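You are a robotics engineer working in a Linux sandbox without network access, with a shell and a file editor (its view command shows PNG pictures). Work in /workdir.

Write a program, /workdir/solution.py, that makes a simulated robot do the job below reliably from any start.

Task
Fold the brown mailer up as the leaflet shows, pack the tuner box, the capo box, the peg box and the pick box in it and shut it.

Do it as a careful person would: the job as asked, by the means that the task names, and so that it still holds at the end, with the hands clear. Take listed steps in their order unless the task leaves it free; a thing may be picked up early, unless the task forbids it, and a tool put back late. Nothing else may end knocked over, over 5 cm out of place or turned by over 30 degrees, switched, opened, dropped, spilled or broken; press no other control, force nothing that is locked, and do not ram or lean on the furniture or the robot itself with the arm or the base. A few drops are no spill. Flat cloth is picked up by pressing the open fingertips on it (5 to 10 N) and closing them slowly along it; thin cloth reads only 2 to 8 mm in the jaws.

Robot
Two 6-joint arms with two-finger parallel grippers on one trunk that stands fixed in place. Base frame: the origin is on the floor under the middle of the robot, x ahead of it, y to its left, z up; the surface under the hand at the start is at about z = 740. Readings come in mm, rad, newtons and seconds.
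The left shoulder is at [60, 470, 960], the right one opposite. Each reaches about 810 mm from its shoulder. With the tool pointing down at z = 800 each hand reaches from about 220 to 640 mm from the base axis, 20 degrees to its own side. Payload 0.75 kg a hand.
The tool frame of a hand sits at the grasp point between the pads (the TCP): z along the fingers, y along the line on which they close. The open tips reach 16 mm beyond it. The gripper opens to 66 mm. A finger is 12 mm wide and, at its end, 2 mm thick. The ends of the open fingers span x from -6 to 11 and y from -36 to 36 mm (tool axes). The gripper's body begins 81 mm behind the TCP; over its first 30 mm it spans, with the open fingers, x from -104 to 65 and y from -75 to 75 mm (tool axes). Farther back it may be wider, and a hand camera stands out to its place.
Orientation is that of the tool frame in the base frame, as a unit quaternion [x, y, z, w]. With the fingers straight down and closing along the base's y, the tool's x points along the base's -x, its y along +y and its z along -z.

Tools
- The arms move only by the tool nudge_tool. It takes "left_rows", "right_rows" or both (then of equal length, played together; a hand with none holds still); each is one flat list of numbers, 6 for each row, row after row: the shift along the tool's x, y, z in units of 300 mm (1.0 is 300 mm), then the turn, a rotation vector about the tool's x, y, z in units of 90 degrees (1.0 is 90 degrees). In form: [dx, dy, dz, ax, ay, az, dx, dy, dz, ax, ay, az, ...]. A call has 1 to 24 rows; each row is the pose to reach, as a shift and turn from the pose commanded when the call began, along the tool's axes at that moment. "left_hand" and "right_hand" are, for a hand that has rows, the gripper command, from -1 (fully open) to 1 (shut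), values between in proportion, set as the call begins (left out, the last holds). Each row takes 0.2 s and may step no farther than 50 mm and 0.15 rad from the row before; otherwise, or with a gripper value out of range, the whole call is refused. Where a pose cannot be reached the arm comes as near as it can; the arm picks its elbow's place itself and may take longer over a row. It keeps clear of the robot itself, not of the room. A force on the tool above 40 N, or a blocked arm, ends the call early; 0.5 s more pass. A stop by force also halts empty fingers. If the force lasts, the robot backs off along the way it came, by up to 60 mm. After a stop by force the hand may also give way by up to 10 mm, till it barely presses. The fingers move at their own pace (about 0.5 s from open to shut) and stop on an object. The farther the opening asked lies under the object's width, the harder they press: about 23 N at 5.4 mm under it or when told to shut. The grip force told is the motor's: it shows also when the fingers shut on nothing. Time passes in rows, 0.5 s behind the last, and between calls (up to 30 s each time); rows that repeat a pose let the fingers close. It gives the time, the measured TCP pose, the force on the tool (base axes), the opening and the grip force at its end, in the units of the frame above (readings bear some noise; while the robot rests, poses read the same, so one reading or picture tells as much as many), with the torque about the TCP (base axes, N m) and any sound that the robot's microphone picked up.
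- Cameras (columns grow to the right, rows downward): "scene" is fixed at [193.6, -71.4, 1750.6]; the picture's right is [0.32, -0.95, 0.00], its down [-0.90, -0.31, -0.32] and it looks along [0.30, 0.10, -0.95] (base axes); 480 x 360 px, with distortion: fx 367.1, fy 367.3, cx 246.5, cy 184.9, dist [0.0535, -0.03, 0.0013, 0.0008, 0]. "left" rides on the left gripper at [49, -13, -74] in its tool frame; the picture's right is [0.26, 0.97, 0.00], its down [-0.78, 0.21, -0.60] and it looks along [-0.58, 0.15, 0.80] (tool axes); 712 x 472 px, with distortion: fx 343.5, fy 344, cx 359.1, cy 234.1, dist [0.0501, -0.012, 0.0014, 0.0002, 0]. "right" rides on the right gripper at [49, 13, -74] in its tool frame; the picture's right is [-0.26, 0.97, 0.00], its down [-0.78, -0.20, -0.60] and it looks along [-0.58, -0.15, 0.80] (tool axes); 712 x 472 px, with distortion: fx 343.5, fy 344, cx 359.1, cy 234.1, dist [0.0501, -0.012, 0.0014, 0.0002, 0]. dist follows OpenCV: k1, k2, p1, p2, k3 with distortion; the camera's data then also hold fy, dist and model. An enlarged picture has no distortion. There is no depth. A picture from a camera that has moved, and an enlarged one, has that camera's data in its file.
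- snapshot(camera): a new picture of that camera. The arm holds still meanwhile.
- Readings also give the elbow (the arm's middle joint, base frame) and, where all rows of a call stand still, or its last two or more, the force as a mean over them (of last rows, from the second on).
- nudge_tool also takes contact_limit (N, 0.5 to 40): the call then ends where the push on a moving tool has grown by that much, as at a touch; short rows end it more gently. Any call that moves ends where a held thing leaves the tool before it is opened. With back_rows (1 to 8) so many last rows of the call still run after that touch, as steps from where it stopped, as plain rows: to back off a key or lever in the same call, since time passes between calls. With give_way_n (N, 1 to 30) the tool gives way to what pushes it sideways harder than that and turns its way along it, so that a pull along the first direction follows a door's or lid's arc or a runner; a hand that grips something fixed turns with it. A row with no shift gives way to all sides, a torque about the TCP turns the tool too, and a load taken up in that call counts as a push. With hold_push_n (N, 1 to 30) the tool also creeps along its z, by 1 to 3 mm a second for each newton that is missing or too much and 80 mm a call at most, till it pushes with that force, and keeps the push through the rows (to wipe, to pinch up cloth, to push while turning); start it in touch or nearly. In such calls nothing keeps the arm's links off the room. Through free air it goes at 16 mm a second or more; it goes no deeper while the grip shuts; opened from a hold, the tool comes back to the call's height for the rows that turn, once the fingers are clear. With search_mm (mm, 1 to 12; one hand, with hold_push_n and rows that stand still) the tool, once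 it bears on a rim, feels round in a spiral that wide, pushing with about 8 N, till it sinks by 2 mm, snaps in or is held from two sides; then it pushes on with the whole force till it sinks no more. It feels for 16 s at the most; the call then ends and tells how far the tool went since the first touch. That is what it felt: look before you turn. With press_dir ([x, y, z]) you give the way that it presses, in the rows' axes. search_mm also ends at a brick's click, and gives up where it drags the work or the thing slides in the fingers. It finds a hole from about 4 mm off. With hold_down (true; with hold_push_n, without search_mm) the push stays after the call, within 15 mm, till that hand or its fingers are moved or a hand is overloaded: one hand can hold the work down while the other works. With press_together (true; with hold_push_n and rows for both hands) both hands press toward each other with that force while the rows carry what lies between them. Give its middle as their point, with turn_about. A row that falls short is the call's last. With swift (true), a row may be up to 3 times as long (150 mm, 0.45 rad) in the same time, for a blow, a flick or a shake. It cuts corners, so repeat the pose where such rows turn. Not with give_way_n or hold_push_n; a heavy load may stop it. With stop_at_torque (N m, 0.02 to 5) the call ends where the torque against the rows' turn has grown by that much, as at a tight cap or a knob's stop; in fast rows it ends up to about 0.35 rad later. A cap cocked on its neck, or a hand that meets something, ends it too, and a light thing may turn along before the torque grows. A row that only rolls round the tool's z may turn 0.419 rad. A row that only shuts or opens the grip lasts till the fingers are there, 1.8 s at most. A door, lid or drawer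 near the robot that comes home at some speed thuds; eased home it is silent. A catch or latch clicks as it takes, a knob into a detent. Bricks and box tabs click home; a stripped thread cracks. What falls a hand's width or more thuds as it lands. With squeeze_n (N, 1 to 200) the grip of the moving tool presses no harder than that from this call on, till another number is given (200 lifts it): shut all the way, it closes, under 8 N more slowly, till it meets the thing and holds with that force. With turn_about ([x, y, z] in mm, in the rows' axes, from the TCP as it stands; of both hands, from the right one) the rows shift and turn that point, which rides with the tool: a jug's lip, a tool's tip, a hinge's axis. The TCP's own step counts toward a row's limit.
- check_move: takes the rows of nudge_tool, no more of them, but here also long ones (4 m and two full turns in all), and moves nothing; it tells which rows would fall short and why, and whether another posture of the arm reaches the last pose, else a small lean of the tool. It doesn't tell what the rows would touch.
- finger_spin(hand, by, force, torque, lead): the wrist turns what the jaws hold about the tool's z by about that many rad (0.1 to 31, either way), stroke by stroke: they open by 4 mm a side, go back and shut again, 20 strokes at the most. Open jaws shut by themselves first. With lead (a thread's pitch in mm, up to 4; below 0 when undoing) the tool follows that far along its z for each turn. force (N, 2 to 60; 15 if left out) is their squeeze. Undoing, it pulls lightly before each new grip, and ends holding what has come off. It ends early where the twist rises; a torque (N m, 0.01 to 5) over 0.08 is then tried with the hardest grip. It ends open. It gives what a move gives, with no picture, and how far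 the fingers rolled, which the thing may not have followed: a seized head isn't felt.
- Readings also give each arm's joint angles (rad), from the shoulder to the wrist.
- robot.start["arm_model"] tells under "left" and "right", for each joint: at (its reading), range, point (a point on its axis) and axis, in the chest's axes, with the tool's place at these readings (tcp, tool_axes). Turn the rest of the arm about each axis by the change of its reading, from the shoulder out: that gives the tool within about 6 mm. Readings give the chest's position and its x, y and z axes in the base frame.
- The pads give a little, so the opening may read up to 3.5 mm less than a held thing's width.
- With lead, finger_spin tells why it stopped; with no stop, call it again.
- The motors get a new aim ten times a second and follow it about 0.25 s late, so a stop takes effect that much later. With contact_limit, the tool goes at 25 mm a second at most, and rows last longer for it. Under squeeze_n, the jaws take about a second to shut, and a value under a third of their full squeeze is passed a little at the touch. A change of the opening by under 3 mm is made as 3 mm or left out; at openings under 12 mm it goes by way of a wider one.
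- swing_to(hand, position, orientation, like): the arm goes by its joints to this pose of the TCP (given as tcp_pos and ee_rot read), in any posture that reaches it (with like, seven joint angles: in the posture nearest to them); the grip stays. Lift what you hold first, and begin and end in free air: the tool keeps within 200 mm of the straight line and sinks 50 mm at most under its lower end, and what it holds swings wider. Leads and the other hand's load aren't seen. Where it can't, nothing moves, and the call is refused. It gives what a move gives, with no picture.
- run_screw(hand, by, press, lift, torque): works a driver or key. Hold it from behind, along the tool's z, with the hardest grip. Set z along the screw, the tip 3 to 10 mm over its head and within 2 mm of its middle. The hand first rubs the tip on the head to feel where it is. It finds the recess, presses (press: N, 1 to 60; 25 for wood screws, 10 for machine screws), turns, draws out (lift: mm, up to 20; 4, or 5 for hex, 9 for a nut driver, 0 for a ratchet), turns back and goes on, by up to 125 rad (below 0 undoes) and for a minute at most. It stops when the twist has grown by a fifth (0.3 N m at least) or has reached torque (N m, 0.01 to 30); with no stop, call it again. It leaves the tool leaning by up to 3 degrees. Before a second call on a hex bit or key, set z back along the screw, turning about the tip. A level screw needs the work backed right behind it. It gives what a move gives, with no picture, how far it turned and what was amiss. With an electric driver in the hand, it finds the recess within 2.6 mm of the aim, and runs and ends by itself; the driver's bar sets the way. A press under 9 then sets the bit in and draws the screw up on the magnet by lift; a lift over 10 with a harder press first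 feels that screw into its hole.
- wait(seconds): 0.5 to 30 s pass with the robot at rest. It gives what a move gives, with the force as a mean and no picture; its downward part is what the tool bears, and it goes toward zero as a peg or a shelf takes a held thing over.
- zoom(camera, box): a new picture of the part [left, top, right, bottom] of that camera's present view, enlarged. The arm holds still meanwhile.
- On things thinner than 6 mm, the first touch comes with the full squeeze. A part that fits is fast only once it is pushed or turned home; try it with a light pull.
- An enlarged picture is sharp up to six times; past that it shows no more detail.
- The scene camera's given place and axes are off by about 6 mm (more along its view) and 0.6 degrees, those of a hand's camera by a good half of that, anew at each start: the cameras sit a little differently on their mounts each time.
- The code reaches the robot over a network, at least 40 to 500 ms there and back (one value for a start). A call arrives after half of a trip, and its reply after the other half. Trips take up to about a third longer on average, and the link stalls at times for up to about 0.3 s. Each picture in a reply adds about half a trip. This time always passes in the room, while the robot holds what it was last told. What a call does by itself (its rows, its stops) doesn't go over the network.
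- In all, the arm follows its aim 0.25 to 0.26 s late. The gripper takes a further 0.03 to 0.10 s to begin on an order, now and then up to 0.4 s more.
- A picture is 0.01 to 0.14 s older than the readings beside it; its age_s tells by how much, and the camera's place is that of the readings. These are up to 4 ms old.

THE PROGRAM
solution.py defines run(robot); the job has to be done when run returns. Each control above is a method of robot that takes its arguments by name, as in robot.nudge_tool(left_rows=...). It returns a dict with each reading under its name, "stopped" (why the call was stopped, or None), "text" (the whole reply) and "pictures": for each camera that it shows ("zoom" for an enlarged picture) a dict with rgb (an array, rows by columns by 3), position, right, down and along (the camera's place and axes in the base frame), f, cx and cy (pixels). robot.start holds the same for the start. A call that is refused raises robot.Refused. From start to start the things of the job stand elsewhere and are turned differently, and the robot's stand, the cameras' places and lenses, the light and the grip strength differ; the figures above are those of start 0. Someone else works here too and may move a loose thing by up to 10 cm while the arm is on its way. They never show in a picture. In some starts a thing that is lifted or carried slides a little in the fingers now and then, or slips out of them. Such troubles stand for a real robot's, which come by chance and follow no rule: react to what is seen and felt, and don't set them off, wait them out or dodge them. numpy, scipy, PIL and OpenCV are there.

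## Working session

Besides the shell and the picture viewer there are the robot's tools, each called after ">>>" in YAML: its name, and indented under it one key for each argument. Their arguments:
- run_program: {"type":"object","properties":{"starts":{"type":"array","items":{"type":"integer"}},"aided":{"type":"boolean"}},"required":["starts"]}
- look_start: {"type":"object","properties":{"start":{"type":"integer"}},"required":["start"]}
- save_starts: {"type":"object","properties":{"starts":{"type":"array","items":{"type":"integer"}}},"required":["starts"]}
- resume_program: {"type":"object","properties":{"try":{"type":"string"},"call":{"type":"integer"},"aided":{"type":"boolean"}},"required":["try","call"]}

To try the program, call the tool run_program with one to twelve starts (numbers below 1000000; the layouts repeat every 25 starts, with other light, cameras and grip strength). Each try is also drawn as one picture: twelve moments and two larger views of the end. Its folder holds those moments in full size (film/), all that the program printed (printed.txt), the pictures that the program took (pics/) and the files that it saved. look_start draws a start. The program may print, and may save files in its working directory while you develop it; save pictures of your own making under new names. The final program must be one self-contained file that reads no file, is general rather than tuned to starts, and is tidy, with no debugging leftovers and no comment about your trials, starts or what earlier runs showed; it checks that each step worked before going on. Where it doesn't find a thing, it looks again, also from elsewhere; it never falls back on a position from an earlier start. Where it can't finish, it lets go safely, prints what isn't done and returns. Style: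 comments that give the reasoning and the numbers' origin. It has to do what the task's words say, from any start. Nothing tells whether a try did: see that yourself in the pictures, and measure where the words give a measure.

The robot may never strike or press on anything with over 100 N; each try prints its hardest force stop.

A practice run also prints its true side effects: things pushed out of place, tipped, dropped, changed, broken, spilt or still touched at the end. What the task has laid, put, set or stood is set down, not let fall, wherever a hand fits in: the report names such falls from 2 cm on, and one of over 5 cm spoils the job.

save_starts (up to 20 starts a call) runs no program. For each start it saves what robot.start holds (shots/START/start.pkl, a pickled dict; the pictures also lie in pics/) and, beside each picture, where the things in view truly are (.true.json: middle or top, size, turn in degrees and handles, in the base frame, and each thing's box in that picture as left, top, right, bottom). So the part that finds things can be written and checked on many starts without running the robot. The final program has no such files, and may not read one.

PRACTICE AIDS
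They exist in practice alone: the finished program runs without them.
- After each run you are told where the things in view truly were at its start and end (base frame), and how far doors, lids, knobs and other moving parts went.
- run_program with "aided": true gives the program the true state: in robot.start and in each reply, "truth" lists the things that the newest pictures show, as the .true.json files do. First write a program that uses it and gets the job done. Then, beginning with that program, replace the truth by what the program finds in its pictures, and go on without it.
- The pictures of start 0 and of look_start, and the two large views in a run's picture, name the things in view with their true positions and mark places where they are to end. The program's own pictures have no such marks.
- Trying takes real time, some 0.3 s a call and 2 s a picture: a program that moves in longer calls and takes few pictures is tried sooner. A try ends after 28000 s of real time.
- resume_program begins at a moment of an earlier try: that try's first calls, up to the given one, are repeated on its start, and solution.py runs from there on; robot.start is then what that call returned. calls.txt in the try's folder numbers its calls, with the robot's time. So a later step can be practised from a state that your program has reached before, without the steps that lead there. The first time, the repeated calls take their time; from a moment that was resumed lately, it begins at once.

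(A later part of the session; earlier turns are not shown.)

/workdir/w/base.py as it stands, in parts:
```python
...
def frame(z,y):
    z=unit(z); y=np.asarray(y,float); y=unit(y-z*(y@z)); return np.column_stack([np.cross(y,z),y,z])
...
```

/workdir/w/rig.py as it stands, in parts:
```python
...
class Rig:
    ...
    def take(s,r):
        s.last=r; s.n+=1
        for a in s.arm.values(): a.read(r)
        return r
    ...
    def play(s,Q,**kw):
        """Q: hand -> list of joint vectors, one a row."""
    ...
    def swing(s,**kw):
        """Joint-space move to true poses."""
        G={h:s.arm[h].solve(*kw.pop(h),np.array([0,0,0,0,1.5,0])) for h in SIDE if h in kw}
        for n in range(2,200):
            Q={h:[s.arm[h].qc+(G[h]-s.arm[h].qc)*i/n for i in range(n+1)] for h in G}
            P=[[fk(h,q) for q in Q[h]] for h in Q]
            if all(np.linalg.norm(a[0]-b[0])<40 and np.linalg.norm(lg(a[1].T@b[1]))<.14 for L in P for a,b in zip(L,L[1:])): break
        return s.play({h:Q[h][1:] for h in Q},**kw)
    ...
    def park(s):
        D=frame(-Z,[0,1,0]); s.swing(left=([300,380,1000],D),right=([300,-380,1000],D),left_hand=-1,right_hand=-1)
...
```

```bash
cd /workdir/w; cat rig.py dev.py mo.py top.py
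```

```text
import numpy as np, pickle, os, time
from base import rv,lg,unit,frame,Rot
from kin import *
from flat import *
Z=np.array([0,0,1.])
def axes(c): return np.column_stack([c['right'],c['down'],c['along']])
class Arm:
    def __init__(s,h,start):
        s.h=h; s.s=SIDE[h]; s.dq=np.zeros(6); s.read(start); s.cmd=fk(h,s.q); s.qc=s.q.copy()
        c=start['pictures'][h]; p,R=fk(h,s.q)
        s.told=(R.T@(c['position']-p),Rot.from_matrix(R.T@axes(c)).as_matrix()); s.dm=np.zeros(6)
    def read(s,r):
        h=s.h; q=joints(r,h); p=np.array(r[h+'_tcp_pos']); R=Rot.from_quat(r[h+'_ee_rot']).as_matrix()
        for _ in range(2):
            P,Q=fk(h,q); J=jac(h,q); w=np.array([1,1,1,100,100,100.]); A=np.vstack([J*w[:,None],np.eye(6)*30])
            q=q+np.linalg.lstsq(A,np.r_[np.r_[p-P,lg(R@Q.T)]*w,np.zeros(6)],rcond=None)[0]
        s.q=q; s.force=np.array(r[h+'_wrist_force']); s.width=r[h+'_width']; s.torque=np.array(r[h+'_ft_torque'])
    def pose(s): return fk(s.h,s.q+s.dq)
    def aim(s): return fk(s.h,s.qc+s.dq)
    def camera(s,c,q=None,x=None):
        x=np.r_[s.dq,s.dm] if x is None else x
        p,R=fk(s.h,(s.q if q is None else q)+x[:6]); A=R@rv(x[9:])@s.told[1]
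        return dict(c,position=p+R@(s.told[0]+x[6:9]),right=A[:,0],down=A[:,1],along=A[:,2])
    def solve(s,p,R,near):
        q=ik(s.h,p,R,near+s.dq)
        if q is None or margin(q-s.dq)<0: raise ValueError(f'{s.h} cannot reach {np.round(p)} {np.round(R[:,2],2)} {np.round(ik_all(s.h,p,R),2)}')
        return q-s.dq
class Rig:
    def __init__(s,robot,start=None):
        s.r=robot; start=start or robot.start; s.arm={h:Arm(h,start) for h in SIDE}; s.L,s.R=s.arm['left'],s.arm['right']; s.last=start; s.log=[]; s.n=0; s.hist={}
        s.dscene=np.zeros(6)
    def take(s,r):
        s.last=r; s.n+=1
        for a in s.arm.values(): a.read(r)
        return r
    def note(s): s.hist[s.last['t']]={h:a.qc.copy() for h,a in s.arm.items()},s.n
    def play(s,Q,**kw):
        """Q: hand -> list of joint vectors, one a row."""
        n=max(len(v) for v in Q.values())
        for i in range(0,n,24):
            for h in Q:
                a=s.arm[h]; p0,R0=fk(h,a.qc); qs=[Q[h][min(k,len(Q[h])-1)] for k in range(i,min(n,i+24))]
                kw[h+'_rows']=[float(x) for p,R in (fk(h,q) for q in qs) for x in np.r_[R0.T@(p-p0)/300,lg(R0.T@R)/(np.pi/2)]]
                a.qc=qs[-1].copy(); a.rows=qs
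            r=s.take(s.r.nudge_tool(**kw)); kw.pop('left_hand',0); kw.pop('right_hand',0)
            s.log.append({h:(s.arm[h].qc.copy(),s.arm[h].q.copy(),s.arm[h].force,len(qs)) for h in Q})
            if r['stopped'] or 'out of reach' in r['text']:
                print('STOP',r['stopped'],[l for l in r['text'].split('\n') if 'out of reach' in l])
                for h in Q: s.arm[h].qc=s.arm[h].q.copy()
                s.note(); return r
            s.note()
        return r
    def move(s,step=12,turn=.08,hold=0,**kw):
        W={h:kw.pop(h) for h in SIDE if h in kw}; W={h:w for h,w in W.items() if w is not None}
        cur={h:s.arm[h].aim() for h in W}; Q={h:[] for h in W}; near={h:s.arm[h].qc for h in W}
        for k in range(max(len(w) for w in W.values())):
            goal={h:w[min(k,len(w)-1)] for h,w in W.items()}; goal={h:(np.asarray(p,float),cur[h][1] if R is None else R) for h,(p,R) in goal.items()}
            n=max(1,*[int(np.ceil(max(np.linalg.norm(goal[h][0]-cur[h][0])/step,np.linalg.norm(lg(cur[h][1].T@goal[h][1]))/turn)-1e-6)) for h in W])
            for h in W:
                (p,R),(P,S)=cur[h],goal[h]; w=lg(R.T@S)
                for i in range(1,n+1):
                    near[h]=s.arm[h].solve(p+(P-p)*i/n,R@rv(w*i/n),near[h]); Q[h].append(near[h])
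            cur=goal
        for h in Q: Q[h]+=[Q[h][-1]]*hold
        return s.play(Q,**kw)
    def swing(s,**kw):
        """Joint-space move to true poses."""
        G={h:s.arm[h].solve(*kw.pop(h),np.array([0,0,0,0,1.5,0])) for h in SIDE if h in kw}
        for n in range(2,200):
            Q={h:[s.arm[h].qc+(G[h]-s.arm[h].qc)*i/n for i in range(n+1)] for h in G}
            P=[[fk(h,q) for q in Q[h]] for h in Q]
            if all(np.linalg.norm(a[0]-b[0])<40 and np.linalg.norm(lg(a[1].T@b[1]))<.14 for L in P for a,b in zip(L,L[1:])): break
        return s.play({h:Q[h][1:] for h in Q},**kw)
    def settle(s,h,p,tol=.8,tries=3,mask=(1,1,1)):
        a=s.arm[h]
        for _ in range(tries):
            e=(p-a.pose()[0])*mask
            if np.linalg.norm(e)<tol: break
            s.move(**{h:[(a.aim()[0]+e,None)]})
    def grip(s,h,w,rows=3,**kw):
        return s.play({h:[s.arm[h].qc]*rows},**{h+'_hand':float(np.clip(1-w/33,-1,1))},**kw)
    def look(s,cam,box=None):
        r=s.r.snapshot(camera=cam) if box is None else s.r.zoom(camera=cam,box=[int(v) for v in box]); s.n+=1
        c=r['pictures'][cam if box is None else 'zoom']; s.seen=r.get('truth')
        return moved(c,s.dscene) if cam=='scene' else s.arm[cam].camera(c)
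    def park(s):
        D=frame(-Z,[0,1,0]); s.swing(left=([300,380,1000],D),right=([300,-380,1000],D),left_hand=-1,right_hand=-1)
    def calibrate(s,pose):
        C=np.array([pose[0]+20,pose[1],TABLE]); shots=[]; x=np.zeros(27)
        sig=np.r_[np.tile(np.r_[.02,.01,.015,.05,.04,.05,[3.]*3,[.005]*3],2),8,8,.02]
        def pred(x,h,q,c): k=12*(h=='right'); return s.arm[h].camera(c,q,x[k:k+12])
        for h,a in s.arm.items():
            for lean,roll,dist,v in (((0,.35),0,330,60),((-.1,.5),1.5,280,30),((-.5,.9),-1.3,260,60),((.3,1.),.4,260,20),((-.6,.1),2.4,260,110),((.3,.3),-1.2,280,110)):
                R=frame([-lean[0],-a.s*lean[1],-1],[0,1,0])@Rz(a.s*roll); cam=C+[0,a.s*v,0]-dist*(R@unit([-.35,0,.93]))
                cam[0]=max(cam[0],270); p=cam-R@a.told[0]
                while ik(h,p,R) is None or ik(h,p,R)[2]<.6: p=p+[-3,10*a.s,0]
                s.swing(**{h:(p,R)}); c=s.look(h); shots.append((h,a.q.copy(),c))
            s.park()
        fits=[]
        for h,q,c in shots:
            d,I=fit_cam(c,pose); cov=np.linalg.inv(I['H'])*.25+np.diag([.3**2]*3+[.001**2]*3)
            print(h,I['ok'].sum(),np.round(np.median(abs(I['e'])),2),end='; ')
            if I['ok'].sum()>60 and np.median(abs(I['e']))<.4: fits.append((h,q,c,d,np.linalg.cholesky(np.linalg.inv(cov)).T))
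        def res(x):
            T=Rz(x[26]); o=np.array([*pose[:2],0]); out=[x/sig]
            for h,q,c,d,W in fits:
                m=pred(x,h,q,c); out.append(W@np.r_[m['position']-(T@(d['position']-o)+o+[x[24],x[25],0]),lg(axes(m)@(T@axes(d)).T)])
            return np.concatenate(out)
        from scipy.optimize import least_squares
        o=least_squares(res,x,x_scale=sig,loss='soft_l1',f_scale=3); x=o.x
        print('\ncal rms',np.sqrt(np.mean(o.fun[27:]**2)).round(2),np.round(x[24:],3))
        for k,a in ((0,s.L),(12,s.R)):
            a.dq,a.dm=x[k:k+6],x[k+6:k+12]; print(np.round(np.degrees(a.dq),2),np.round(a.dm[:3],1))
        return np.array(pose)+x[24:]
    def save(s,name,**extra):
        r=s.r; s.r=None; pickle.dump((s,extra),open(name,'wb')); s.r=r
from rig import *
np.set_printoptions(precision=1,suppress=True,linewidth=200)
SH={'front wall':'front','back wall':'back','lid':'lid','left outer wall':'outL','right outer wall':'outR','left wall top':'topL','right wall top':'topR','left inner wall':'inL','right inner wall':'inR','left front ear':'earFL','right front ear':'earFR','left back ear':'earBL','right back ear':'earBR','left lid wing':'wingL','right lid wing':'wingR'}
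def tr(T):
    ang={SH.get(t['name'][13:],t['name'][13:]):t['now'] for t in T if 'now' in t}
    m=[t for t in T if t['name']=='brown mailer']
    return ang,(m[0] if m else None)
def tpose(T):
    m=tr(T)[1]; return np.array([*m['centre'][:2],np.radians(m['yaw']+90)])
def tell(T):
    a,m=tr(T); return ' '.join(f'{k}={v:.0f}' for k,v in sorted(a.items()) if abs(v)>.6)+(f" @{m['centre']} {m['yaw']+90:.0f} tilt {m['tilt']}" if m else '')
def begin(robot):
    key='/workdir/w/cache/cal_%.1f_%.1f.pkl'%tuple(robot.start['pictures']['scene']['position'][:2]); os.makedirs('/workdir/w/cache',exist_ok=True)
    g=Rig(robot); g.park()
    if os.path.exists(key):
        pose,d=pickle.load(open(key,'rb'))
        for h in SIDE: g.arm[h].dq,g.arm[h].dm=d[h]
    else:
        pose=g.calibrate(tpose(robot.start['truth'])); pickle.dump((pose,{h:(a.dq,a.dm) for h,a in g.arm.items()}),open(key,'wb'))
    return g,pose
TIP=np.array([2.5,0,16.])
class Fr:
    def __init__(s,pose): s.pose=pose; s.R=Rz(pose[2]); s.o=np.array([pose[0],pose[1],TABLE]); s.U,s.V=s.R[:,0],s.R[:,1]
    def __call__(s,u,v,z): return s.o+s.R@[u,v,z]
    def inv(s,p): return s.R.T@(p-s.o)
def at(p,R,off=TIP): return (np.asarray(p,float)-R@off,R)
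def show(g,h,M,tag='',off=TIP):
    a=g.arm[h]; p,R=a.pose(); P,S=a.aim()
    print(f"{g.n:3d} {tag} {h[0]} tip",M.inv(p+R@off),'lag',M.R.T@(P+S@off-p-R@off),'F',M.R.T@a.force,'w',a.width,tell(g.last.get('truth',[])))
def zoomat(g,p,r=130):
    c=g.scene0; uv=proj(c,p); k=r*c['f']/np.linalg.norm(p-c['position'])
    return g.look('scene',[max(0,uv[0]-k*4/3),max(0,uv[1]-k),min(480,uv[0]+k*4/3),min(360,uv[1]+k)])
def resume(robot,run):
    g,extra=pickle.load(open(f'/workdir/runs/{run}/st.pkl','rb')); g.r=robot
    t=min(g.hist,key=lambda t:abs(t-robot.start['t'])); qc,n=g.hist[t]; g.hist={k:v for k,v in g.hist.items() if k<=t}
    g.take(robot.start); g.n=n
    for h in qc: g.arm[h].qc=qc[h]
    return g,extra['pose']
def harness(body,run=None):
    def go(robot):
        if run: g,pose=resume(robot,run)
        else: g,pose=begin(robot); g.scene0=robot.start['pictures']['scene']
        try: body(g,Fr(pose))
        finally: g.save('st.pkl',pose=pose)
    return go
#!/usr/bin/env python3
# usage: mo.py cols scale files...  -> w/a.png
import cv2,numpy as np,sys,os
cols=int(sys.argv[1]);sc=float(sys.argv[2]);fs=sys.argv[3:]
ims=[cv2.imread(f) for f in fs]
H=max(i.shape[0] for i in ims)
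ims=[cv2.resize(i,None,fx=sc*H/i.shape[0],fy=sc*H/i.shape[0],interpolation=cv2.INTER_AREA if sc*H/i.shape[0]<1 else cv2.INTER_CUBIC) for i in ims]
W=max(i.shape[1] for i in ims);H=max(i.shape[0] for i in ims)
o=[]
for i,f in zip(ims,fs):
    z=np.zeros((H,W,3),np.uint8); z[:i.shape[0],:i.shape[1]]=i
    cv2.putText(z,os.path.basename(f)[:-4],(3,14),0,0.5,(0,0,255),1); o.append(z)
while len(o)%cols: o.append(np.zeros((H,W,3),np.uint8))
cv2.imwrite('/workdir/w/a.png',np.vstack([np.hstack(o[r:r+cols]) for r in range(0,len(o),cols)]))
import pickle, numpy as np, cv2, sys, json
def proj(c,P):
    d=np.asarray(P,float)-np.array(c['position'])
    x=d@np.array(c['right']);y=d@np.array(c['down']);z=d@np.array(c['along'])
    x=x/z;y=y/z
    if 'dist' in c and c['dist'] is not None:
        k1,k2,p1,p2,k3=c['dist'];r2=x*x+y*y
        g=1+k1*r2+k2*r2*r2+k3*r2**3
        x,y=x*g+2*p1*x*y+p2*(r2+2*x*x),y*g+p1*(r2+2*y*y)+2*p2*x*y
    return np.stack([c['f']*x+c['cx'],c.get('fy',c['f'])*y+c['cy']],-1)
def top(c,x0=100,x1=900,y0=-500,y1=500,s=0.5,z=740):
    xs=np.arange(x1,x0,-1/s);ys=np.arange(y1,y0,-1/s)
    X,Y=np.meshgrid(xs,ys,indexing='ij')
    uv=proj(c,np.stack([X,Y,0*X+z],-1)).astype(np.float32)
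    return cv2.remap(c['rgb'],uv[...,0],uv[...,1],cv2.INTER_CUBIC)
if __name__=='__main__':
    ims=[]
    for i in range(25):
        s=pickle.load(open(f'shots/{i}/start.pkl','rb'))
        c=s['pictures']['scene']
        print(i,c['position'],c['along'],c['f'],c['rgb'].shape,s['pictures']['left']['rgb'].shape,s['pictures']['left']['f'],s['left_tcp_pos'],s['right_tcp_pos'],s['arm_model']['left']['point'][1],s['chest position'])
        im=top(c,s=0.36)
        for x in (200,300): cv2.line(im,(0,int((900-x)*.36)),(400,int((900-x)*.36)),(255,0,0),1)
        cv2.putText(im,str(i),(5,25),0,0.9,(255,0,0),2)
        ims.append(im)
    cv2.imwrite('w/a.png',np.vstack([np.hstack(ims[r*5:r*5+5]) for r in range(5)])[:,:,::-1])
```

View /workdir/start0/pics/000_scene.png

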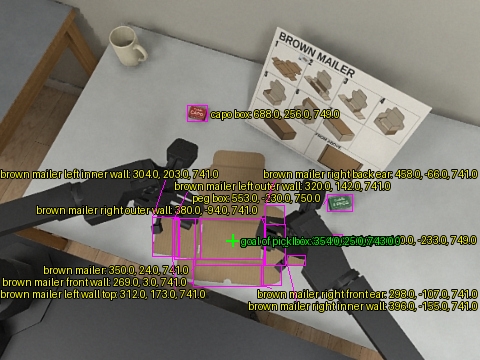

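```bash
cd /workdir; ls runs; ls runs/001*/pics runs/002*/pics runs/012*/pics | head -80; cat shots/18/*scene.true.json 2>/dev/null | head -50; ls shots/18 shots/18/pics
```

```text
003_start0
004_start0
005_start0
006_start0
006_start1
006_start3
007_start18
008_start18
009_start18
010_start18
011_start18
012_start18
runs/012_start18/pics:
058_zoom.json
058_zoom.png
shots/18:
pics
start.pkl

shots/18/pics:
000_left.json
000_left.png
000_left.true.json
000_right.json
000_right.png
000_right.true.json
000_scene.json
000_scene.png
000_scene.true.jsonls: cannot access 'runs/001*/pics': No such file or directory
ls: cannot access 'runs/002*/pics': No such file or directory
```

```bash
cd /workdir; ls runs/*/pics pics | head -120; python3 -c "
import json
for t in json.load(open('shots/18/pics/000_scene.true.json')): print(t)" | cut -c1-330
```

```text
pics:

runs/003_start0/pics:
000_left.json
000_left.png
000_right.json
000_right.png
000_scene.json
000_scene.png
002_scene.json
002_scene.png
003_zoom.json
003_zoom.png
004_zoom.json
004_zoom.png
005_zoom.json
005_zoom.png
006_zoom.json
006_zoom.png
007_zoom.json
007_zoom.png
008_zoom.json
008_zoom.png
009_zoom.json
009_zoom.png
010_zoom.json
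010_zoom.png
011_zoom.json
011_zoom.png

runs/004_start0/pics:
000_left.json
000_left.png
000_right.json
000_right.png
000_scene.json
000_scene.png
006_zoom.json
006_zoom.png
007_left.json
007_left.png
009_zoom.json
009_zoom.png
010_left.json
010_left.png
015_zoom.json
015_zoom.png
016_left.json
016_left.png
018_zoom.json
018_zoom.png
019_left.json
019_left.png

runs/005_start0/pics:
000_left.json
000_left.png
000_right.json
000_right.png
000_scene.json
000_scene.png
012_left.json
012_left.png
013_zoom.json
013_zoom.png
021_left.json
021_left.png
022_zoom.json
022_zoom.png

runs/006_start0/pics:
000_left.json
000_left.png
000_right.json
000_right.png
000_scene.json
000_scene.png
002_scene.json
002_scene.png
004_left.json
004_left.png
006_left.json
006_left.png
009_left.json
009_left.png
011_left.json
011_left.png
013_left.json
013_left.png
015_left.json
015_left.png
018_left.json
018_left.png
020_left.json
020_left.png
022_left.json
022_left.png
025_left.json
025_left.png
027_left.json
027_left.png
030_left.json
030_left.png
032_left.json
032_left.png
034_left.json
034_left.png
037_left.json
037_left.png
039_left.json
039_left.png
043_right.json
043_right.png
045_right.json
045_right.png
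048_right.json
048_right.png
050_right.json
050_right.png
052_right.json
time_s
things
```

```bash
cd /workdir; python3 -c "
import json
for t in json.load(open('shots/18/pics/000_scene.true.json'))['things']: print(t)" | cut -c1-400; python3 w/mo.py 3 1.2 runs/003_start0/pics/00[3-9]_zoom.png runs/003_start0/pics/01[01]_zoom.png
```

```text
{'name': 'brown mailer', 'centre': [335.0, 63.0, 741.0], 'size': [186.0, 111.0, 3.0], 'yaw': -85.0, 'tilt': 0, 'foot_top_z': [740.0, 743.0], 'box': [192, 196, 283, 275]}
{'name': 'tuner box', 'centre': [410.0, 318.0, 750.0], 'size': [58.0, 34.0, 20.0], 'yaw': -73.0, 'tilt': 0, 'foot_top_z': [740.0, 760.0], 'box': [109, 239, 140, 268]}
{'name': 'brown mailer inside', 'top': [339.0, 63.0, 743.0], 'size': [142.0, 84.0], 'yaw': -85.0}
{'name': 'capo box', 'centre': [515.0, 324.0, 749.0], 'size': [52.0, 34.0, 18.0], 'yaw': -103.0, 'tilt': 0, 'foot_top_z': [740.0, 758.0], 'box': [94, 207, 120, 227]}
{'name': 'peg box', 'centre': [667.0, -271.0, 750.0], 'size': [58.0, 34.0, 20.0], 'yaw': -94.0, 'tilt': 0, 'foot_top_z': [740.0, 760.0], 'box': [280, 70, 293, 86]}
{'name': 'pick box', 'centre': [432.0, -187.0, 749.0], 'size': [52.0, 34.0, 18.0], 'yaw': -87.0, 'tilt': 0, 'foot_top_z': [740.0, 758.0], 'box': [296, 148, 321, 169]}
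{'name': 'brown mailer left lid wing', 'centre': [491.0, 181.0, 741.0], 'handles': [[501.0, 201.0, 741.0]], 'moves': 'turns', 'axis': [1.0, 0.09, 0.0], 'pivot': [491.0, 160.0, 741.0], 'now': 0.0, 'shut_open': [90.0, 0.0], 'box': [151, 182, 184, 215]}
{'name': 'brown mailer left back ear', 'centre': [406.0, 185.0, 741.0], 'handles': [[400.0, 203.0, 741.0]], 'moves': 'turns', 'axis': [1.0, 0.09, 0.0], 'pivot': [410.0, 160.0, 741.0], 'now': 0.0, 'shut_open': [90.0, 0.0], 'box': [166, 216, 193, 244]}
{'name': 'brown mailer right wall top', 'centre': [349.0, -90.0, 741.0], 'moves': 'turns', 'axis': [-1.0, -0.09, 0.0], 'pivot': [349.0, -87.0, 741.0], 'now': 0.0, 'shut_open': [90.0, 0.0], 'box': [278, 185, 304, 220]}
{'name': 'brown mailer right inner wall', 'centre': [352.0, -121.0, 741.0], 'handles': [[354.0, -142.0, 741.0]], 'moves': 'turns', 'axis': [-1.0, -0.09, 0.0], 'pivot': [349.0, -93.0, 741.0], 'now': 0.0, 'shut_open': [90.0, 0.0], 'box': [280, 175, 321, 219]}
{'name': 'brown mailer right outer wall', 'centre': [346.0, -59.0, 741.0], 'moves': 'turns', 'axis': [-1.0, -0.09, 0.0], 'pivot': [343.0, -30.0, 741.0], 'now': -0.0, 'shut_open': [90.0, 0.0], 'box': [258, 184, 303, 233]}
{'name': 'brown mailer left inner wall', 'centre': [317.0, 247.0, 741.0], 'handles': [[315.0, 267.0, 741.0]], 'moves': 'turns', 'axis': [1.0, 0.09, 0.0], 'pivot': [320.0, 219.0, 741.0], 'now': 0.0, 'shut_open': [90.0, 0.0], 'box': [149, 250, 191, 301]}
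{'name': 'brown mailer right front ear', 'centre': [263.0, -59.0, 741.0], 'handles': [[269.0, -77.0, 741.0]], 'moves': 'turns', 'axis': [-1.0, -0.09, 0.0], 'pivot': [259.0, -35.0, 741.0], 'now': -0.0, 'shut_open': [90.0, 0.0], 'box': [283, 225, 309, 253]}
{'name': 'brown mailer left wall top', 'centre': [320.0, 216.0, 741.0], 'moves': 'turns', 'axis': [1.0, 0.09, 0.0], 'pivot': [320.0, 213.0, 741.0], 'now': 0.0, 'shut_open': [90.0, 0.0], 'box': [169, 249, 194, 290]}
{'name': 'brown mailer right back ear', 'centre': [428.0, -43.0, 741.0], 'handles': [[426.0, -62.0, 741.0]], 'moves': 'turns', 'axis': [-1.0, -0.09, 0.0], 'pivot': [427.0, -19.0, 741.0], 'now': 0.0, 'shut_open': [90.0, 0.0], 'box': [245, 174, 272, 196]}
{'name': 'brown mailer left outer wall', 'centre': [323.0, 184.0, 741.0], 'moves': 'turns', 'axis': [1.0, 0.09, 0.0], 'pivot': [326.0, 156.0, 741.0], 'now': -0.0, 'shut_open': [90.0, 0.0], 'box': [170, 235, 216, 290]}
```

View /workdir/w/a.png

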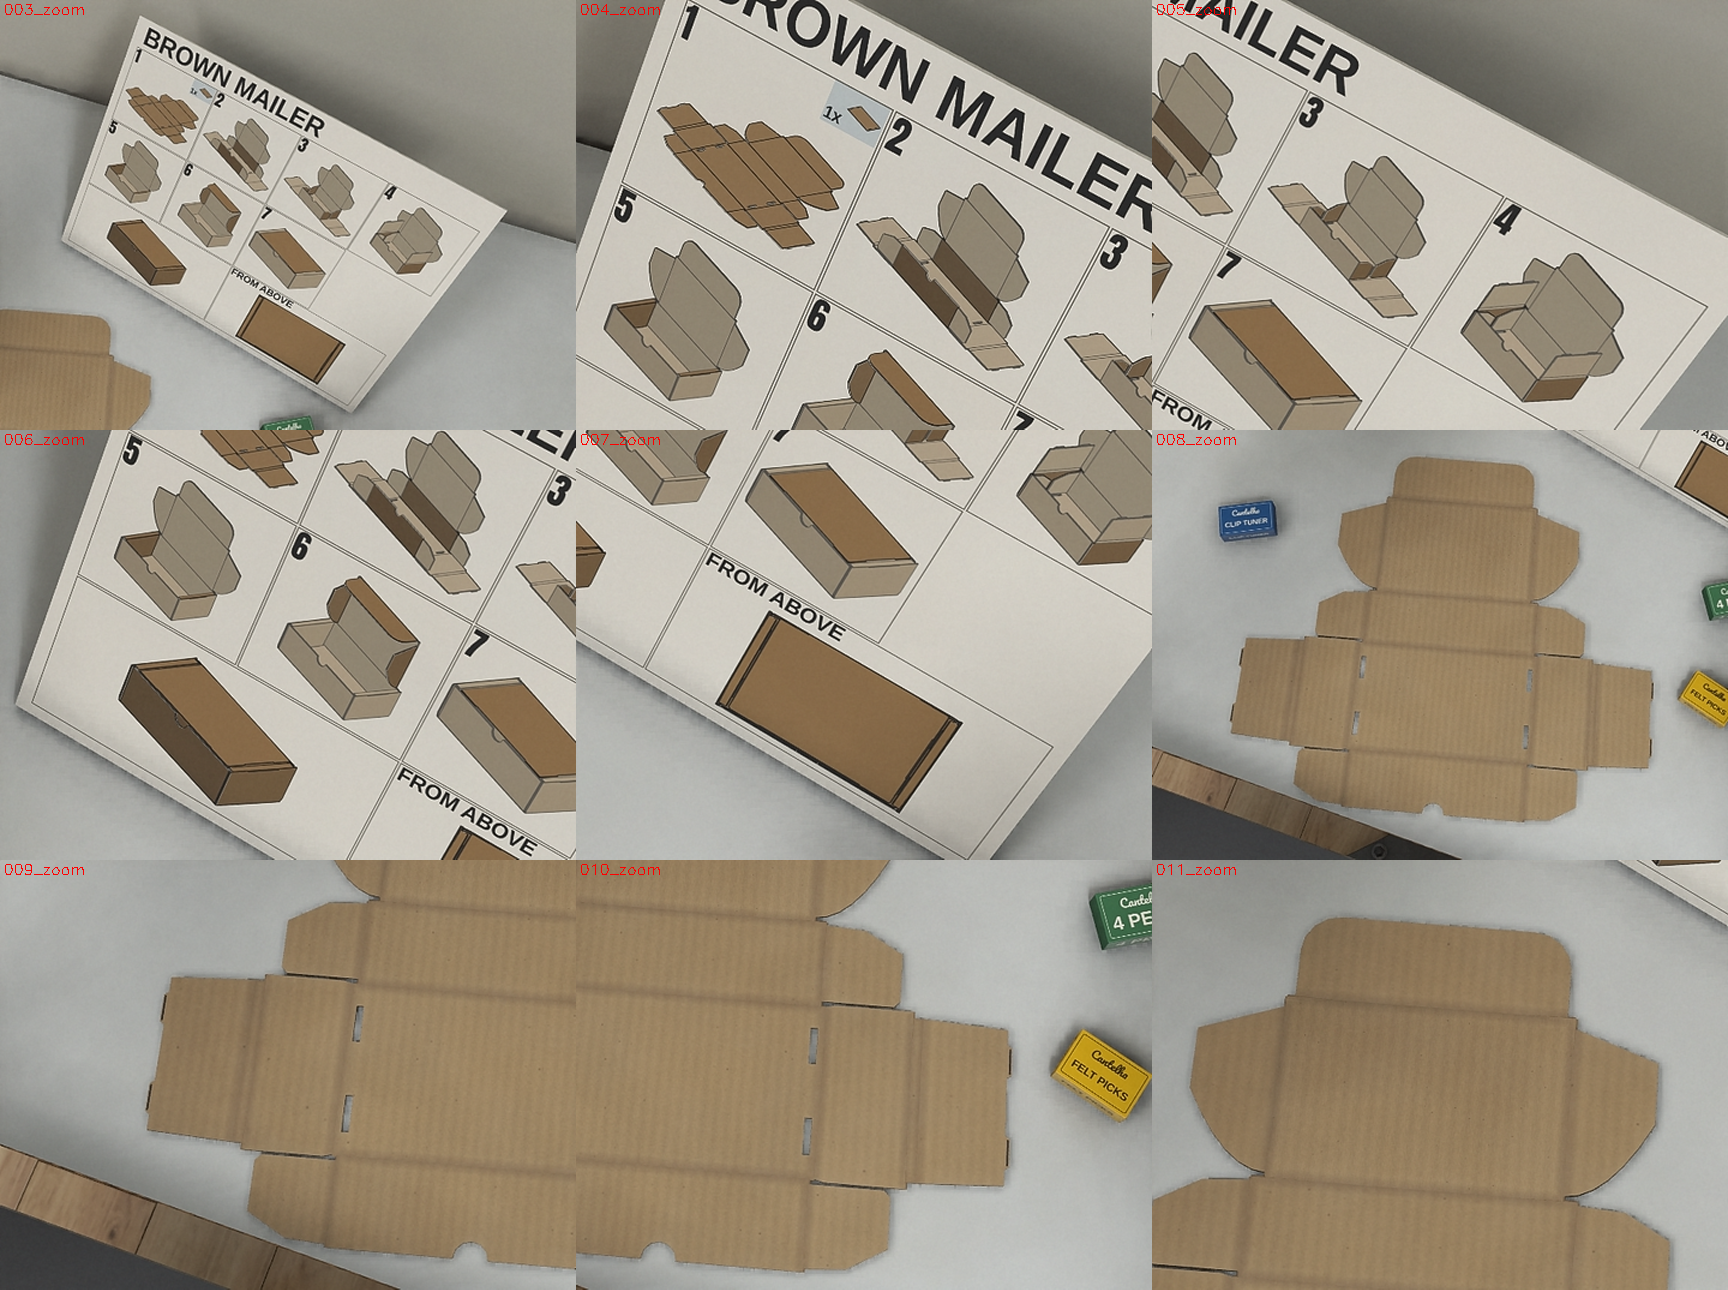

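```bash
cd /workdir; cat > solution.py <<'EOF'
import sys,os
sys.path.insert(0,'/workdir/w')
from dev import *
def run(robot):
    g=Rig(robot); g.park(); rng=np.random.default_rng(0); D=[]
    for k in range(6):
        G={}
        for h,a in g.arm.items():
            G[h]=([rng.uniform(300,450),a.s*rng.uniform(130,220),rng.uniform(880,920)],frame([rng.uniform(-.2,.5),-a.s*rng.uniform(.2,1),-1],[0,1,0])@Rz(rng.uniform(-1,1)))
        g.swing(**G)
        for j in range(6):
            d={h:rng.choice([-1,1],6)*rng.choice([.01,.02,.04,.06]) for h in SIDE}; n=int(rng.choice([2,4,8]))
            q0={h:(g.arm[h].qc.copy(),g.arm[h].q.copy()) for h in SIDE}
            g.play({h:[g.arm[h].qc+d[h]*i/n for i in range(1,n+1)] for h in SIDE})
            rec={h:dict(q0=q0[h],d=d[h],n=n,qc=g.arm[h].qc.copy(),q=g.arm[h].q.copy(),F=g.arm[h].force,w=[]) for h in SIDE}
            if j==5:
                for t in(.5,1,2,4):
                    g.take(robot.wait(seconds=t))
                    for h in SIDE: rec[h]['w'].append(g.arm[h].q.copy())
            D.append(rec)
    pickle.dump(D,open('lag.pkl','wb'))
EOF
```

```text
(no output)
```

>>> run_program:
  starts: [18,3]

```text
start 18: the program ran to its end; ended at 154 s after 67 calls; force stops 0; side effects: none; picture: runs/013_start18/film.png
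truly, at the start (base frame, mm): brown mailer middle [335.0, 63.0, 741.0], turned -85.0 degrees; tuner box middle [410.0, 318.0, 750.0], turned -73.0 degrees; brown mailer inside top [339.0, 63.0, 743.0], turned -85.0 degrees; capo box middle [515.0, 324.0, 749.0], turned -103.0 degrees; peg box middle [667.0, -271.0, 750.0], turned -94.0 degrees; pick box middle [432.0, -187.0, 749.0], turned -87.0 degrees; brown mailer left lid wing middle [491.0, 181.0, 741.0], turned to 0.0 degrees (shut 90.0, open 0.0); brown mailer left back ear middle [406.0, 185.0, 741.0], turned to 0.0 degrees (shut 90.0, open 0.0); brown mailer right wall top middle [349.0, -90.0, 741.0], turned to 0.0 degrees (shut 90.0, open 0.0); brown mailer right inner wall middle [352.0, -121.0, 741.0], turned to 0.0 degrees (shut 90.0, open 0.0); brown mailer right outer wall middle [346.0, -59.0, 741.0], turned to -0.0 degrees (shut 90.0, open 0.0); brown mailer left inner wall middle [317.0, 247.0, 741.0], turned to 0.0 degrees (shut 90.0, open 0.0); brown mailer right front ear middle [263.0, -59.0, 741.0], turned to -0.0 degrees (shut 90.0, open 0.0); brown mailer left wall top middle [320.0, 216.0, 741.0], turned to 0.0 degrees (shut 90.0, open 0.0); brown mailer right back ear middle [428.0, -43.0, 741.0], turned to 0.0 degrees (shut 90.0, open 0.0); brown mailer left outer wall middle [323.0, 184.0, 741.0], turned to -0.0 degrees (shut 90.0, open 0.0)
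truly, at the end (base frame, mm): brown mailer middle [335.0, 63.0, 741.0], turned -85.0 degrees; tuner box middle [410.0, 318.0, 750.0], turned -73.0 degrees; brown mailer inside top [339.0, 63.0, 743.0], turned -85.0 degrees; capo box middle [515.0, 324.0, 749.0], turned -103.0 degrees; peg box middle [667.0, -271.0, 750.0], turned -94.0 degrees; pick box middle [432.0, -187.0, 749.0], turned -87.0 degrees; brown mailer left outer wall middle [323.0, 184.0, 741.0], turned to -0.0 degrees (shut 90.0, open 0.0); brown mailer left wall top middle [320.0, 216.0, 741.0], turned to 0.0 degrees (shut 90.0, open 0.0); brown mailer left inner wall middle [317.0, 247.0, 741.0], turned to 0.0 degrees (shut 90.0, open 0.0); brown mailer left front ear middle [241.0, 169.0, 741.0], turned to -0.0 degrees (shut 90.0, open 0.0); brown mailer left back ear middle [406.0, 185.0, 741.0], turned to 0.0 degrees (shut 90.0, open 0.0); brown mailer front wall middle [251.0, 55.0, 741.0], turned to 0.0 degrees (shut 90.0, open 0.0); brown mailer right inner wall middle [352.0, -121.0, 741.0], turned to 0.0 degrees (shut 90.0, open 0.0); brown mailer back wall middle [418.0, 71.0, 741.0], turned to -0.0 degrees (shut 90.0, open 0.0); brown mailer right wall top middle [349.0, -90.0, 741.0], turned to 0.0 degrees (shut 90.0, open 0.0); brown mailer right front ear middle [263.0, -59.0, 741.0], turned to -0.0 degrees (shut 90.0, open 0.0)
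truly, parts that move: brown mailer left lid wing turns from 90 (shut) to 0 (open) degrees: 0 at the start, 0 to 0 on the way, 0 at the end; brown mailer left back ear turns from 90 (shut) to 0 (open) degrees: 0 at the start, 0 to 0 on the way, 0 at the end; brown mailer right wall top turns from 90 (shut) to 0 (open) degrees: 0 at the start, 0 to 0 on the way, 0 at the end; brown mailer right inner wall turns from 90 (shut) to 0 (open) degrees: 0 at the start, 0 to 0 on the way, 0 at the end; brown mailer right outer wall turns from 90 (shut) to 0 (open) degrees: -0 at the start, -0 to -0 on the way, -0 at the end; brown mailer left inner wall turns from 90 (shut) to 0 (open) degrees: 0 at the start, 0 to 0 on the way, 0 at the end; brown mailer right front ear turns from 90 (shut) to 0 (open) degrees: -0 at the start, -0 to -0 on the way, -0 at the end; brown mailer left wall top turns from 90 (shut) to 0 (open) degrees: 0 at the start, 0 to 0 on the way, 0 at the end

start 3: the program ran to its end; ended at 143 s after 67 calls; force stops 0; side effects: none; picture: runs/013_start3/film.png
truly, at the start (base frame, mm): brown mailer middle [337.0, -20.0, 741.0], turned -103.0 degrees; tuner box middle [488.0, 322.0, 750.0], turned -114.0 degrees; brown mailer inside top [341.0, -21.0, 743.0], turned -103.0 degrees; capo box middle [504.0, 158.0, 749.0], turned -70.0 degrees; peg box middle [606.0, -334.0, 750.0], turned -95.0 degrees; pick box middle [427.0, -270.0, 749.0], turned -104.0 degrees; brown mailer left outer wall middle [364.0, 99.0, 741.0], turned to -0.0 degrees (shut 90.0, open 0.0); brown mailer left wall top middle [371.0, 130.0, 741.0], turned to 0.0 degrees (shut 90.0, open 0.0); brown mailer left front ear middle [282.0, 110.0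, 741.0], turned to -0.0 degrees (shut 90.0, open 0.0); brown mailer left inner wall middle [378.0, 161.0, 741.0], turned to 0.0 degrees (shut 90.0, open 0.0); brown mailer left back ear middle [443.0, 73.0, 741.0], turned to 0.0 degrees (shut 90.0, open 0.0); brown mailer right inner wall middle [297.0, -201.0, 741.0], turned to 0.0 degrees (shut 90.0, open 0.0); brown mailer right wall top middle [304.0, -170.0, 741.0], turned to 0.0 degrees (shut 90.0, open 0.0); brown mailer front wall middle [256.0, -2.0, 741.0], turned to 0.0 degrees (shut 90.0, open 0.0); brown mailer right back ear middle [393.0, -150.0, 741.0], turned to 0.0 degrees (shut 90.0, open 0.0); brown mailer right outer wall middle [311.0, -139.0, 741.0], turned to -0.0 degrees (shut 90.0, open 0.0)
truly, at the end (base frame, mm): brown mailer middle [337.0, -20.0, 741.0], turned -103.0 degrees; tuner box middle [488.0, 322.0, 750.0], turned -114.0 degrees; brown mailer inside top [341.0, -21.0, 743.0], turned -103.0 degrees; capo box middle [504.0, 158.0, 749.0], turned -70.0 degrees; peg box middle [606.0, -334.0, 750.0], turned -95.0 degrees; pick box middle [427.0, -270.0, 749.0], turned -104.0 degrees; brown mailer left inner wall middle [378.0, 161.0, 741.0], turned to 0.0 degrees (shut 90.0, open 0.0); brown mailer left wall top middle [371.0, 130.0, 741.0], turned to 0.0 degrees (shut 90.0, open 0.0); brown mailer left front ear middle [282.0, 110.0, 741.0], turned to -0.0 degrees (shut 90.0, open 0.0); brown mailer left outer wall middle [364.0, 99.0, 741.0], turned to -0.0 degrees (shut 90.0, open 0.0); brown mailer right outer wall middle [311.0, -139.0, 741.0], turned to -0.0 degrees (shut 90.0, open 0.0); brown mailer right wall top middle [304.0, -170.0, 741.0], turned to 0.0 degrees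 (shut 90.0, open 0.0); brown mailer right inner wall middle [297.0, -201.0, 741.0], turned to 0.0 degrees (shut 90.0, open 0.0); brown mailer right front ear middle [232.0, -113.0, 741.0], turned to -0.0 degrees (shut 90.0, open 0.0); brown mailer left back ear middle [443.0, 73.0, 741.0], turned to 0.0 degrees (shut 90.0, open 0.0); brown mailer right back ear middle [393.0, -150.0, 741.0], turned to 0.0 degrees (shut 90.0, open 0.0)
truly, parts that move: brown mailer left outer wall turns from 90 (shut) to 0 (open) degrees: -0 at the start, -0 to -0 on the way, -0 at the end; brown mailer left wall top turns from 90 (shut) to 0 (open) degrees: 0 at the start, 0 to 0 on the way, 0 at the end; brown mailer left front ear turns from 90 (shut) to 0 (open) degrees: -0 at the start, -0 to -0 on the way, -0 at the end; brown mailer left inner wall turns from 90 (shut) to 0 (open) degrees: 0 at the start, 0 to 0 on the way, 0 at the end; brown mailer left back ear turns from 90 (shut) to 0 (open) degrees: 0 at the start, 0 to 0 on the way, 0 at the end; brown mailer right inner wall turns from 90 (shut) to 0 (open) degrees: 0 at the start, 0 to 0 on the way, 0 at the end; brown mailer right wall top turns from 90 (shut) to 0 (open) degrees: 0 at the start, 0 to 0 on the way, 0 at the end; brown mailer front wall turns from 90 (shut) to 0 (open) degrees: 0 at the start, 0 to 0 on the way, 0 at the end
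```

```bash
cd /workdir; cat > /tmp/a.py <<'EOF'
import pickle,numpy as np,cv2
np.set_printoptions(precision=1,suppress=True,linewidth=200)
im=np.full((4*200,6*260,3),255,np.uint8); r=0
for s in (18,3):
    D=pickle.load(open(f'runs/013_start{s}/lag.pkl','rb'))
    for h in('left','right'):
        d=np.array([x[h]['d'] for x in D]); lag=np.array([x[h]['qc']-x[h]['q'] for x in D])*1000
        big=abs(d)>.03
        print(s,h,'pos',np.array([lag[big[:,j]&(d[:,j]>0),j].mean() for j in range(6)]),'neg',np.array([lag[big[:,j]&(d[:,j]<0),j].mean() for j in range(6)]),'sd',np.array([lag[big[:,j]&(d[:,j]>0),j].std() for j in range(6)]))
        for x in D[5::12]:
            print('   ',(x[h]['qc']-x[h]['q'])*1000,*[(x[h]['qc']-w)*1000 for w in x[h]['w'][1:]])
        for j in range(6):
            cv2.line(im,(j*260,r*200+100),(j*260+250,r*200+100),(180,180,180)); cv2.line(im,(j*260+130,r*200),(j*260+130,r*200+190),(180,180,180))
            for a,b,x in zip(d[:,j],lag[:,j],D): cv2.circle(im,(int(j*260+130+a*1800+x[h]['n']),int(r*200+100-b*4)),2,(0,0,255),-1)
        r+=1
cv2.imwrite('w/a.png',im)
EOF
python3 /tmp/a.py
```

```text
18 left pos [ 2.5  8.2  7.   9.6  5.4 -2.7] neg [ -4.  -17.6  -9.3   5.9  -0.6  -8.3] sd [1.5 1.6 2.9 4.5 3.2 3.4]
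    [  2.6 -17.4   5.9   4.3   5.5  -3.7] [  2.6 -16.1   4.5   4.3   5.6  -3.6] [  2.3 -13.9   3.2   4.7   5.1  -4.6] [  1.2 -11.4   1.4   6.9   7.   -4.8]
    [-0.1  9.8  8.   4.8  1.1 -4.6] [-0.6  9.   3.8  4.   3.3 -4.5] [-0.8  9.   1.3  2.7  5.2 -2.5] [-1.9  8.7 -0.2  4.   6.6 -3.5]
    [ -6.3 -14.7   3.4  10.7   9.8  -3.8] [ -5.7 -13.2   1.3  10.2   9.7  -2.7] [ -5.5 -12.2   0.4  10.2   9.6  -2.6] [ -4.4 -10.1  -2.4   6.    8.9   1.7]
18 right pos [ 3.4  9.4  6.  -2.7 -0.3  5.7] neg [ -1.9 -13.4  -4.1 -12.2  -8.    4.8] sd [3.3 2.4 2.2 7.  3.5 7.3]
    [ -0.7 -13.9   2.3 -23.2  -3.4  20. ] [  0.1 -12.9   1.4 -20.8  -4.4  19.9] [  0.9 -12.3   0.9 -20.3  -5.   20. ] [  0.5 -10.3  -0.5 -18.7  -3.2  18.7]
    [ 3.1  9.8  5.3 -6.9 -7.   7.3] [ 2.4  9.1  5.1 -5.1 -8.5  7.3] [ 2.1  9.2  3.4 -5.8 -7.   8. ] [ 1.8  8.7  2.  -6.4 -6.9  6.2]
    [ 0.7  3.8  4.7 -2.3 -0.7  2.9] [ 0.4  4.   3.5 -0.8 -1.1  1.4] [-0.   3.1  3.1 -1.6  0.1  1.9] [ 0.1  3.5  1.7 -2.5  1.1  3.1]
3 left pos [ 3.6 10.7  2.4 -2.5  0.6  5.2] neg [ -1.8 -15.  -10.   -7.1  -8.1   0.6] sd [2.2 2.9 4.3 4.7 2.7 5.6]
    [  2.5 -16.9   1.3 -11.9  -6.1  10.8] [  2.1 -15.1   0.6  -6.6  -4.8   4.3] [  2.1 -14.   -0.2  -6.4  -5.1   3.9] [  2.2 -12.1  -0.4  -8.   -5.5   6.3]
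    [  3.8   4.    8.4 -11.9  -8.2   8.6] [  4.    2.8   7.8 -13.2  -8.3   8.1] [  3.8   1.6   8.5 -12.1 -10.1   6.9] [  3.1   2.2   5.2 -11.2  -8.3   6.9]
    [ -1.4 -14.8   1.4  -1.    1.7   4. ] [ -1.5 -13.3  -0.3  -1.1   1.9   4.1] [ -0.9 -11.4  -3.6  -1.9   0.7   5.2] [-0.4 -9.6 -4.8 -1.6 -0.2  5. ]
3 right pos [3.4 7.7 8.8 2.7 0.2 4.8] neg [ -2.9 -15.5  -6.5  -4.2  -6.5  -4.4] sd [4.6 2.5 3.  6.7 5.2 4.1]
    [ -1.  -15.4  13.3   0.3  -4.6  -6.1] [ -0.4 -14.5  11.5  -0.7  -5.8  -1.8] [  0.1 -13.5  10.9  -0.1  -6.2  -2.2] [  0.  -12.3   9.4  -0.5  -6.1  -1.7]
    [ 9.3  5.8 10.7 -5.6 -9.5 14. ] [ 8.4  4.7  9.4 -6.5 -9.1 14. ] [ 8.4  4.6  7.2 -7.5 -7.1 15.5] [ 9.1  3.6  6.  -9.1 -7.4 17.4]
    [ 2.4  2.8  7.9 -6.4 -2.6  4.9] [ 2.4  2.4  6.9 -5.6 -2.7  4.5] [ 0.3  2.8  4.1 -4.6  1.6  0.7] [ 0.   3.3  2.5 -5.3  2.6  1.3]
```

View /workdir/w/a.png

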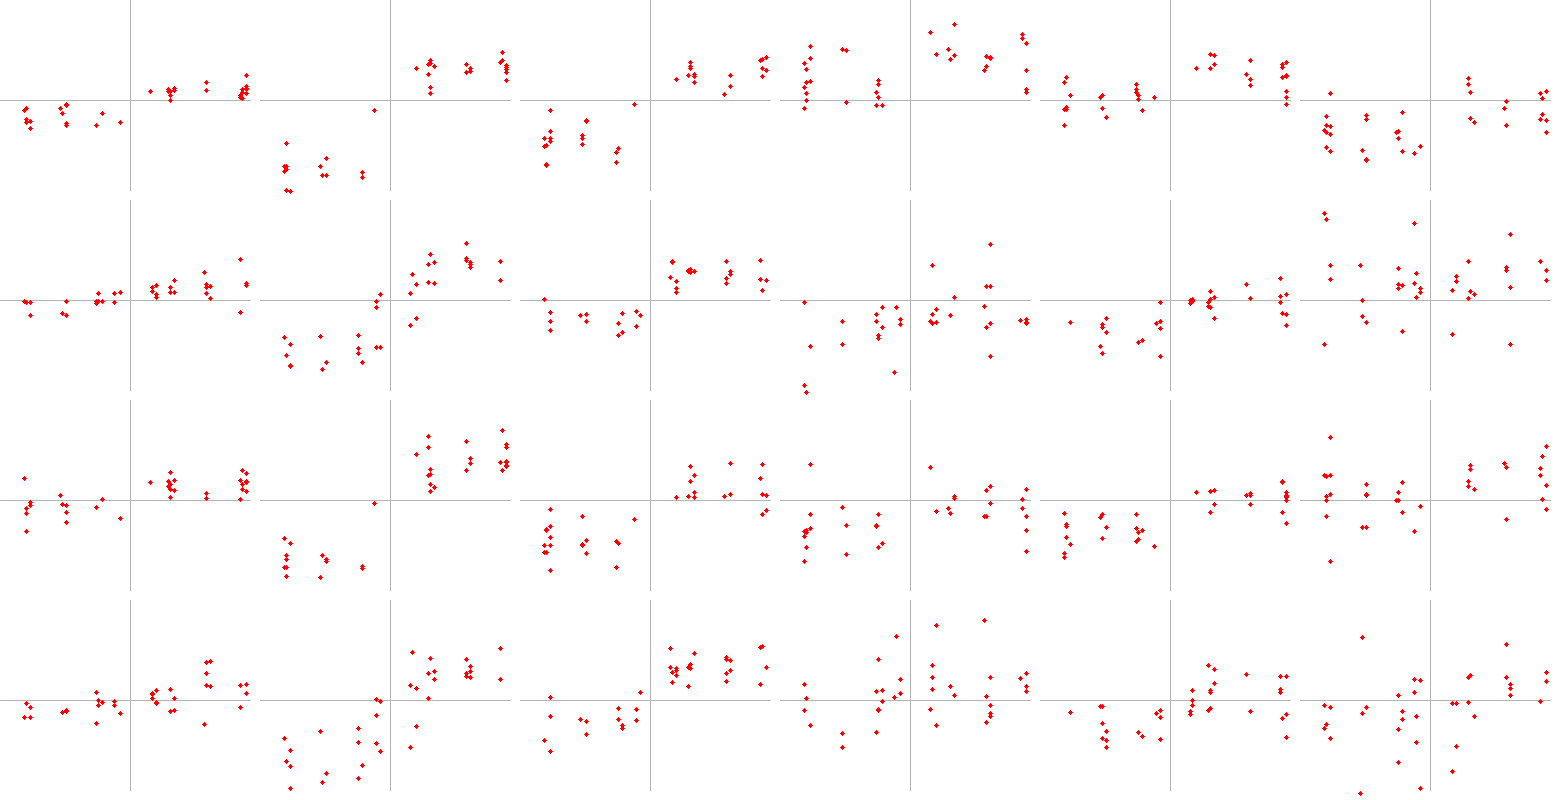

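```bash
cd /workdir; cat > solution.py <<'EOF'
import sys,os
sys.path.insert(0,'/workdir/w')
from dev import *
FP=np.array([3,9,7,3,3,3])*1e-3; FN=np.array([3,15,7,3,3,3])*1e-3
def run(robot):
    g=Rig(robot); rng=np.random.default_rng(0); D=[]
    for h,a in g.arm.items():
        p,R=np.array([300,380.*a.s,1000]),frame(-Z,[0,1,0])
        r=g.take(robot.swing_to(hand=h,position=list(p),orientation=list(Rot.from_matrix(R).as_quat()))); print(r['text'])
        a.qc=ik(h,p,R,a.q); print((a.qc-a.q)*1000)
    for k in range(6):
        G={}
        for h,a in g.arm.items():
            G[h]=([rng.uniform(300,450),a.s*rng.uniform(130,220),rng.uniform(880,920)],frame([rng.uniform(-.2,.5),-a.s*rng.uniform(.2,1),-1],[0,1,0])@Rz(rng.uniform(-1,1)))
        g.swing(**G)
        for j in range(6):
            d={h:rng.choice([-1,1],6)*rng.choice([.01,.02,.04,.06]) for h in SIDE}; n=int(rng.choice([2,4,8]))
            q0={h:(g.arm[h].qc.copy(),g.arm[h].q.copy()) for h in SIDE}
            ff={h:np.where(d[h]>0,FP,-FN)*(k%2) for h in SIDE}
            g.play({h:[g.arm[h].qc+ff[h]+d[h]*i/n for i in list(range(1,n+1))+[n]*(k//2)]+[g.arm[h].qc+d[h]] for h in SIDE})
            rec={h:dict(q0=q0[h],d=d[h],n=n,qc=g.arm[h].qc.copy(),q=g.arm[h].q.copy(),F=g.arm[h].force,w=[]) for h in SIDE}
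            D.append(rec)
        E=np.array([fk(h,x[h]['qc'])[0]-fk(h,x[h]['q'])[0] for x in D[-6:] for h in SIDE])
        print(k,'mean',E.mean(0),'sd',E.std(0),np.array([(x[h]['qc']-x[h]['q'])*np.sign(x[h]['d'])*1000 for x in D[-6:] for h in SIDE]).mean(0))
    for h in SIDE: print(h,np.array([(x[h]['qc']-x[h]['q'])*1000 for x in D]).mean(0))
    pickle.dump(D,open('lag.pkl','wb'))
EOF
```

```text
(no output)
```

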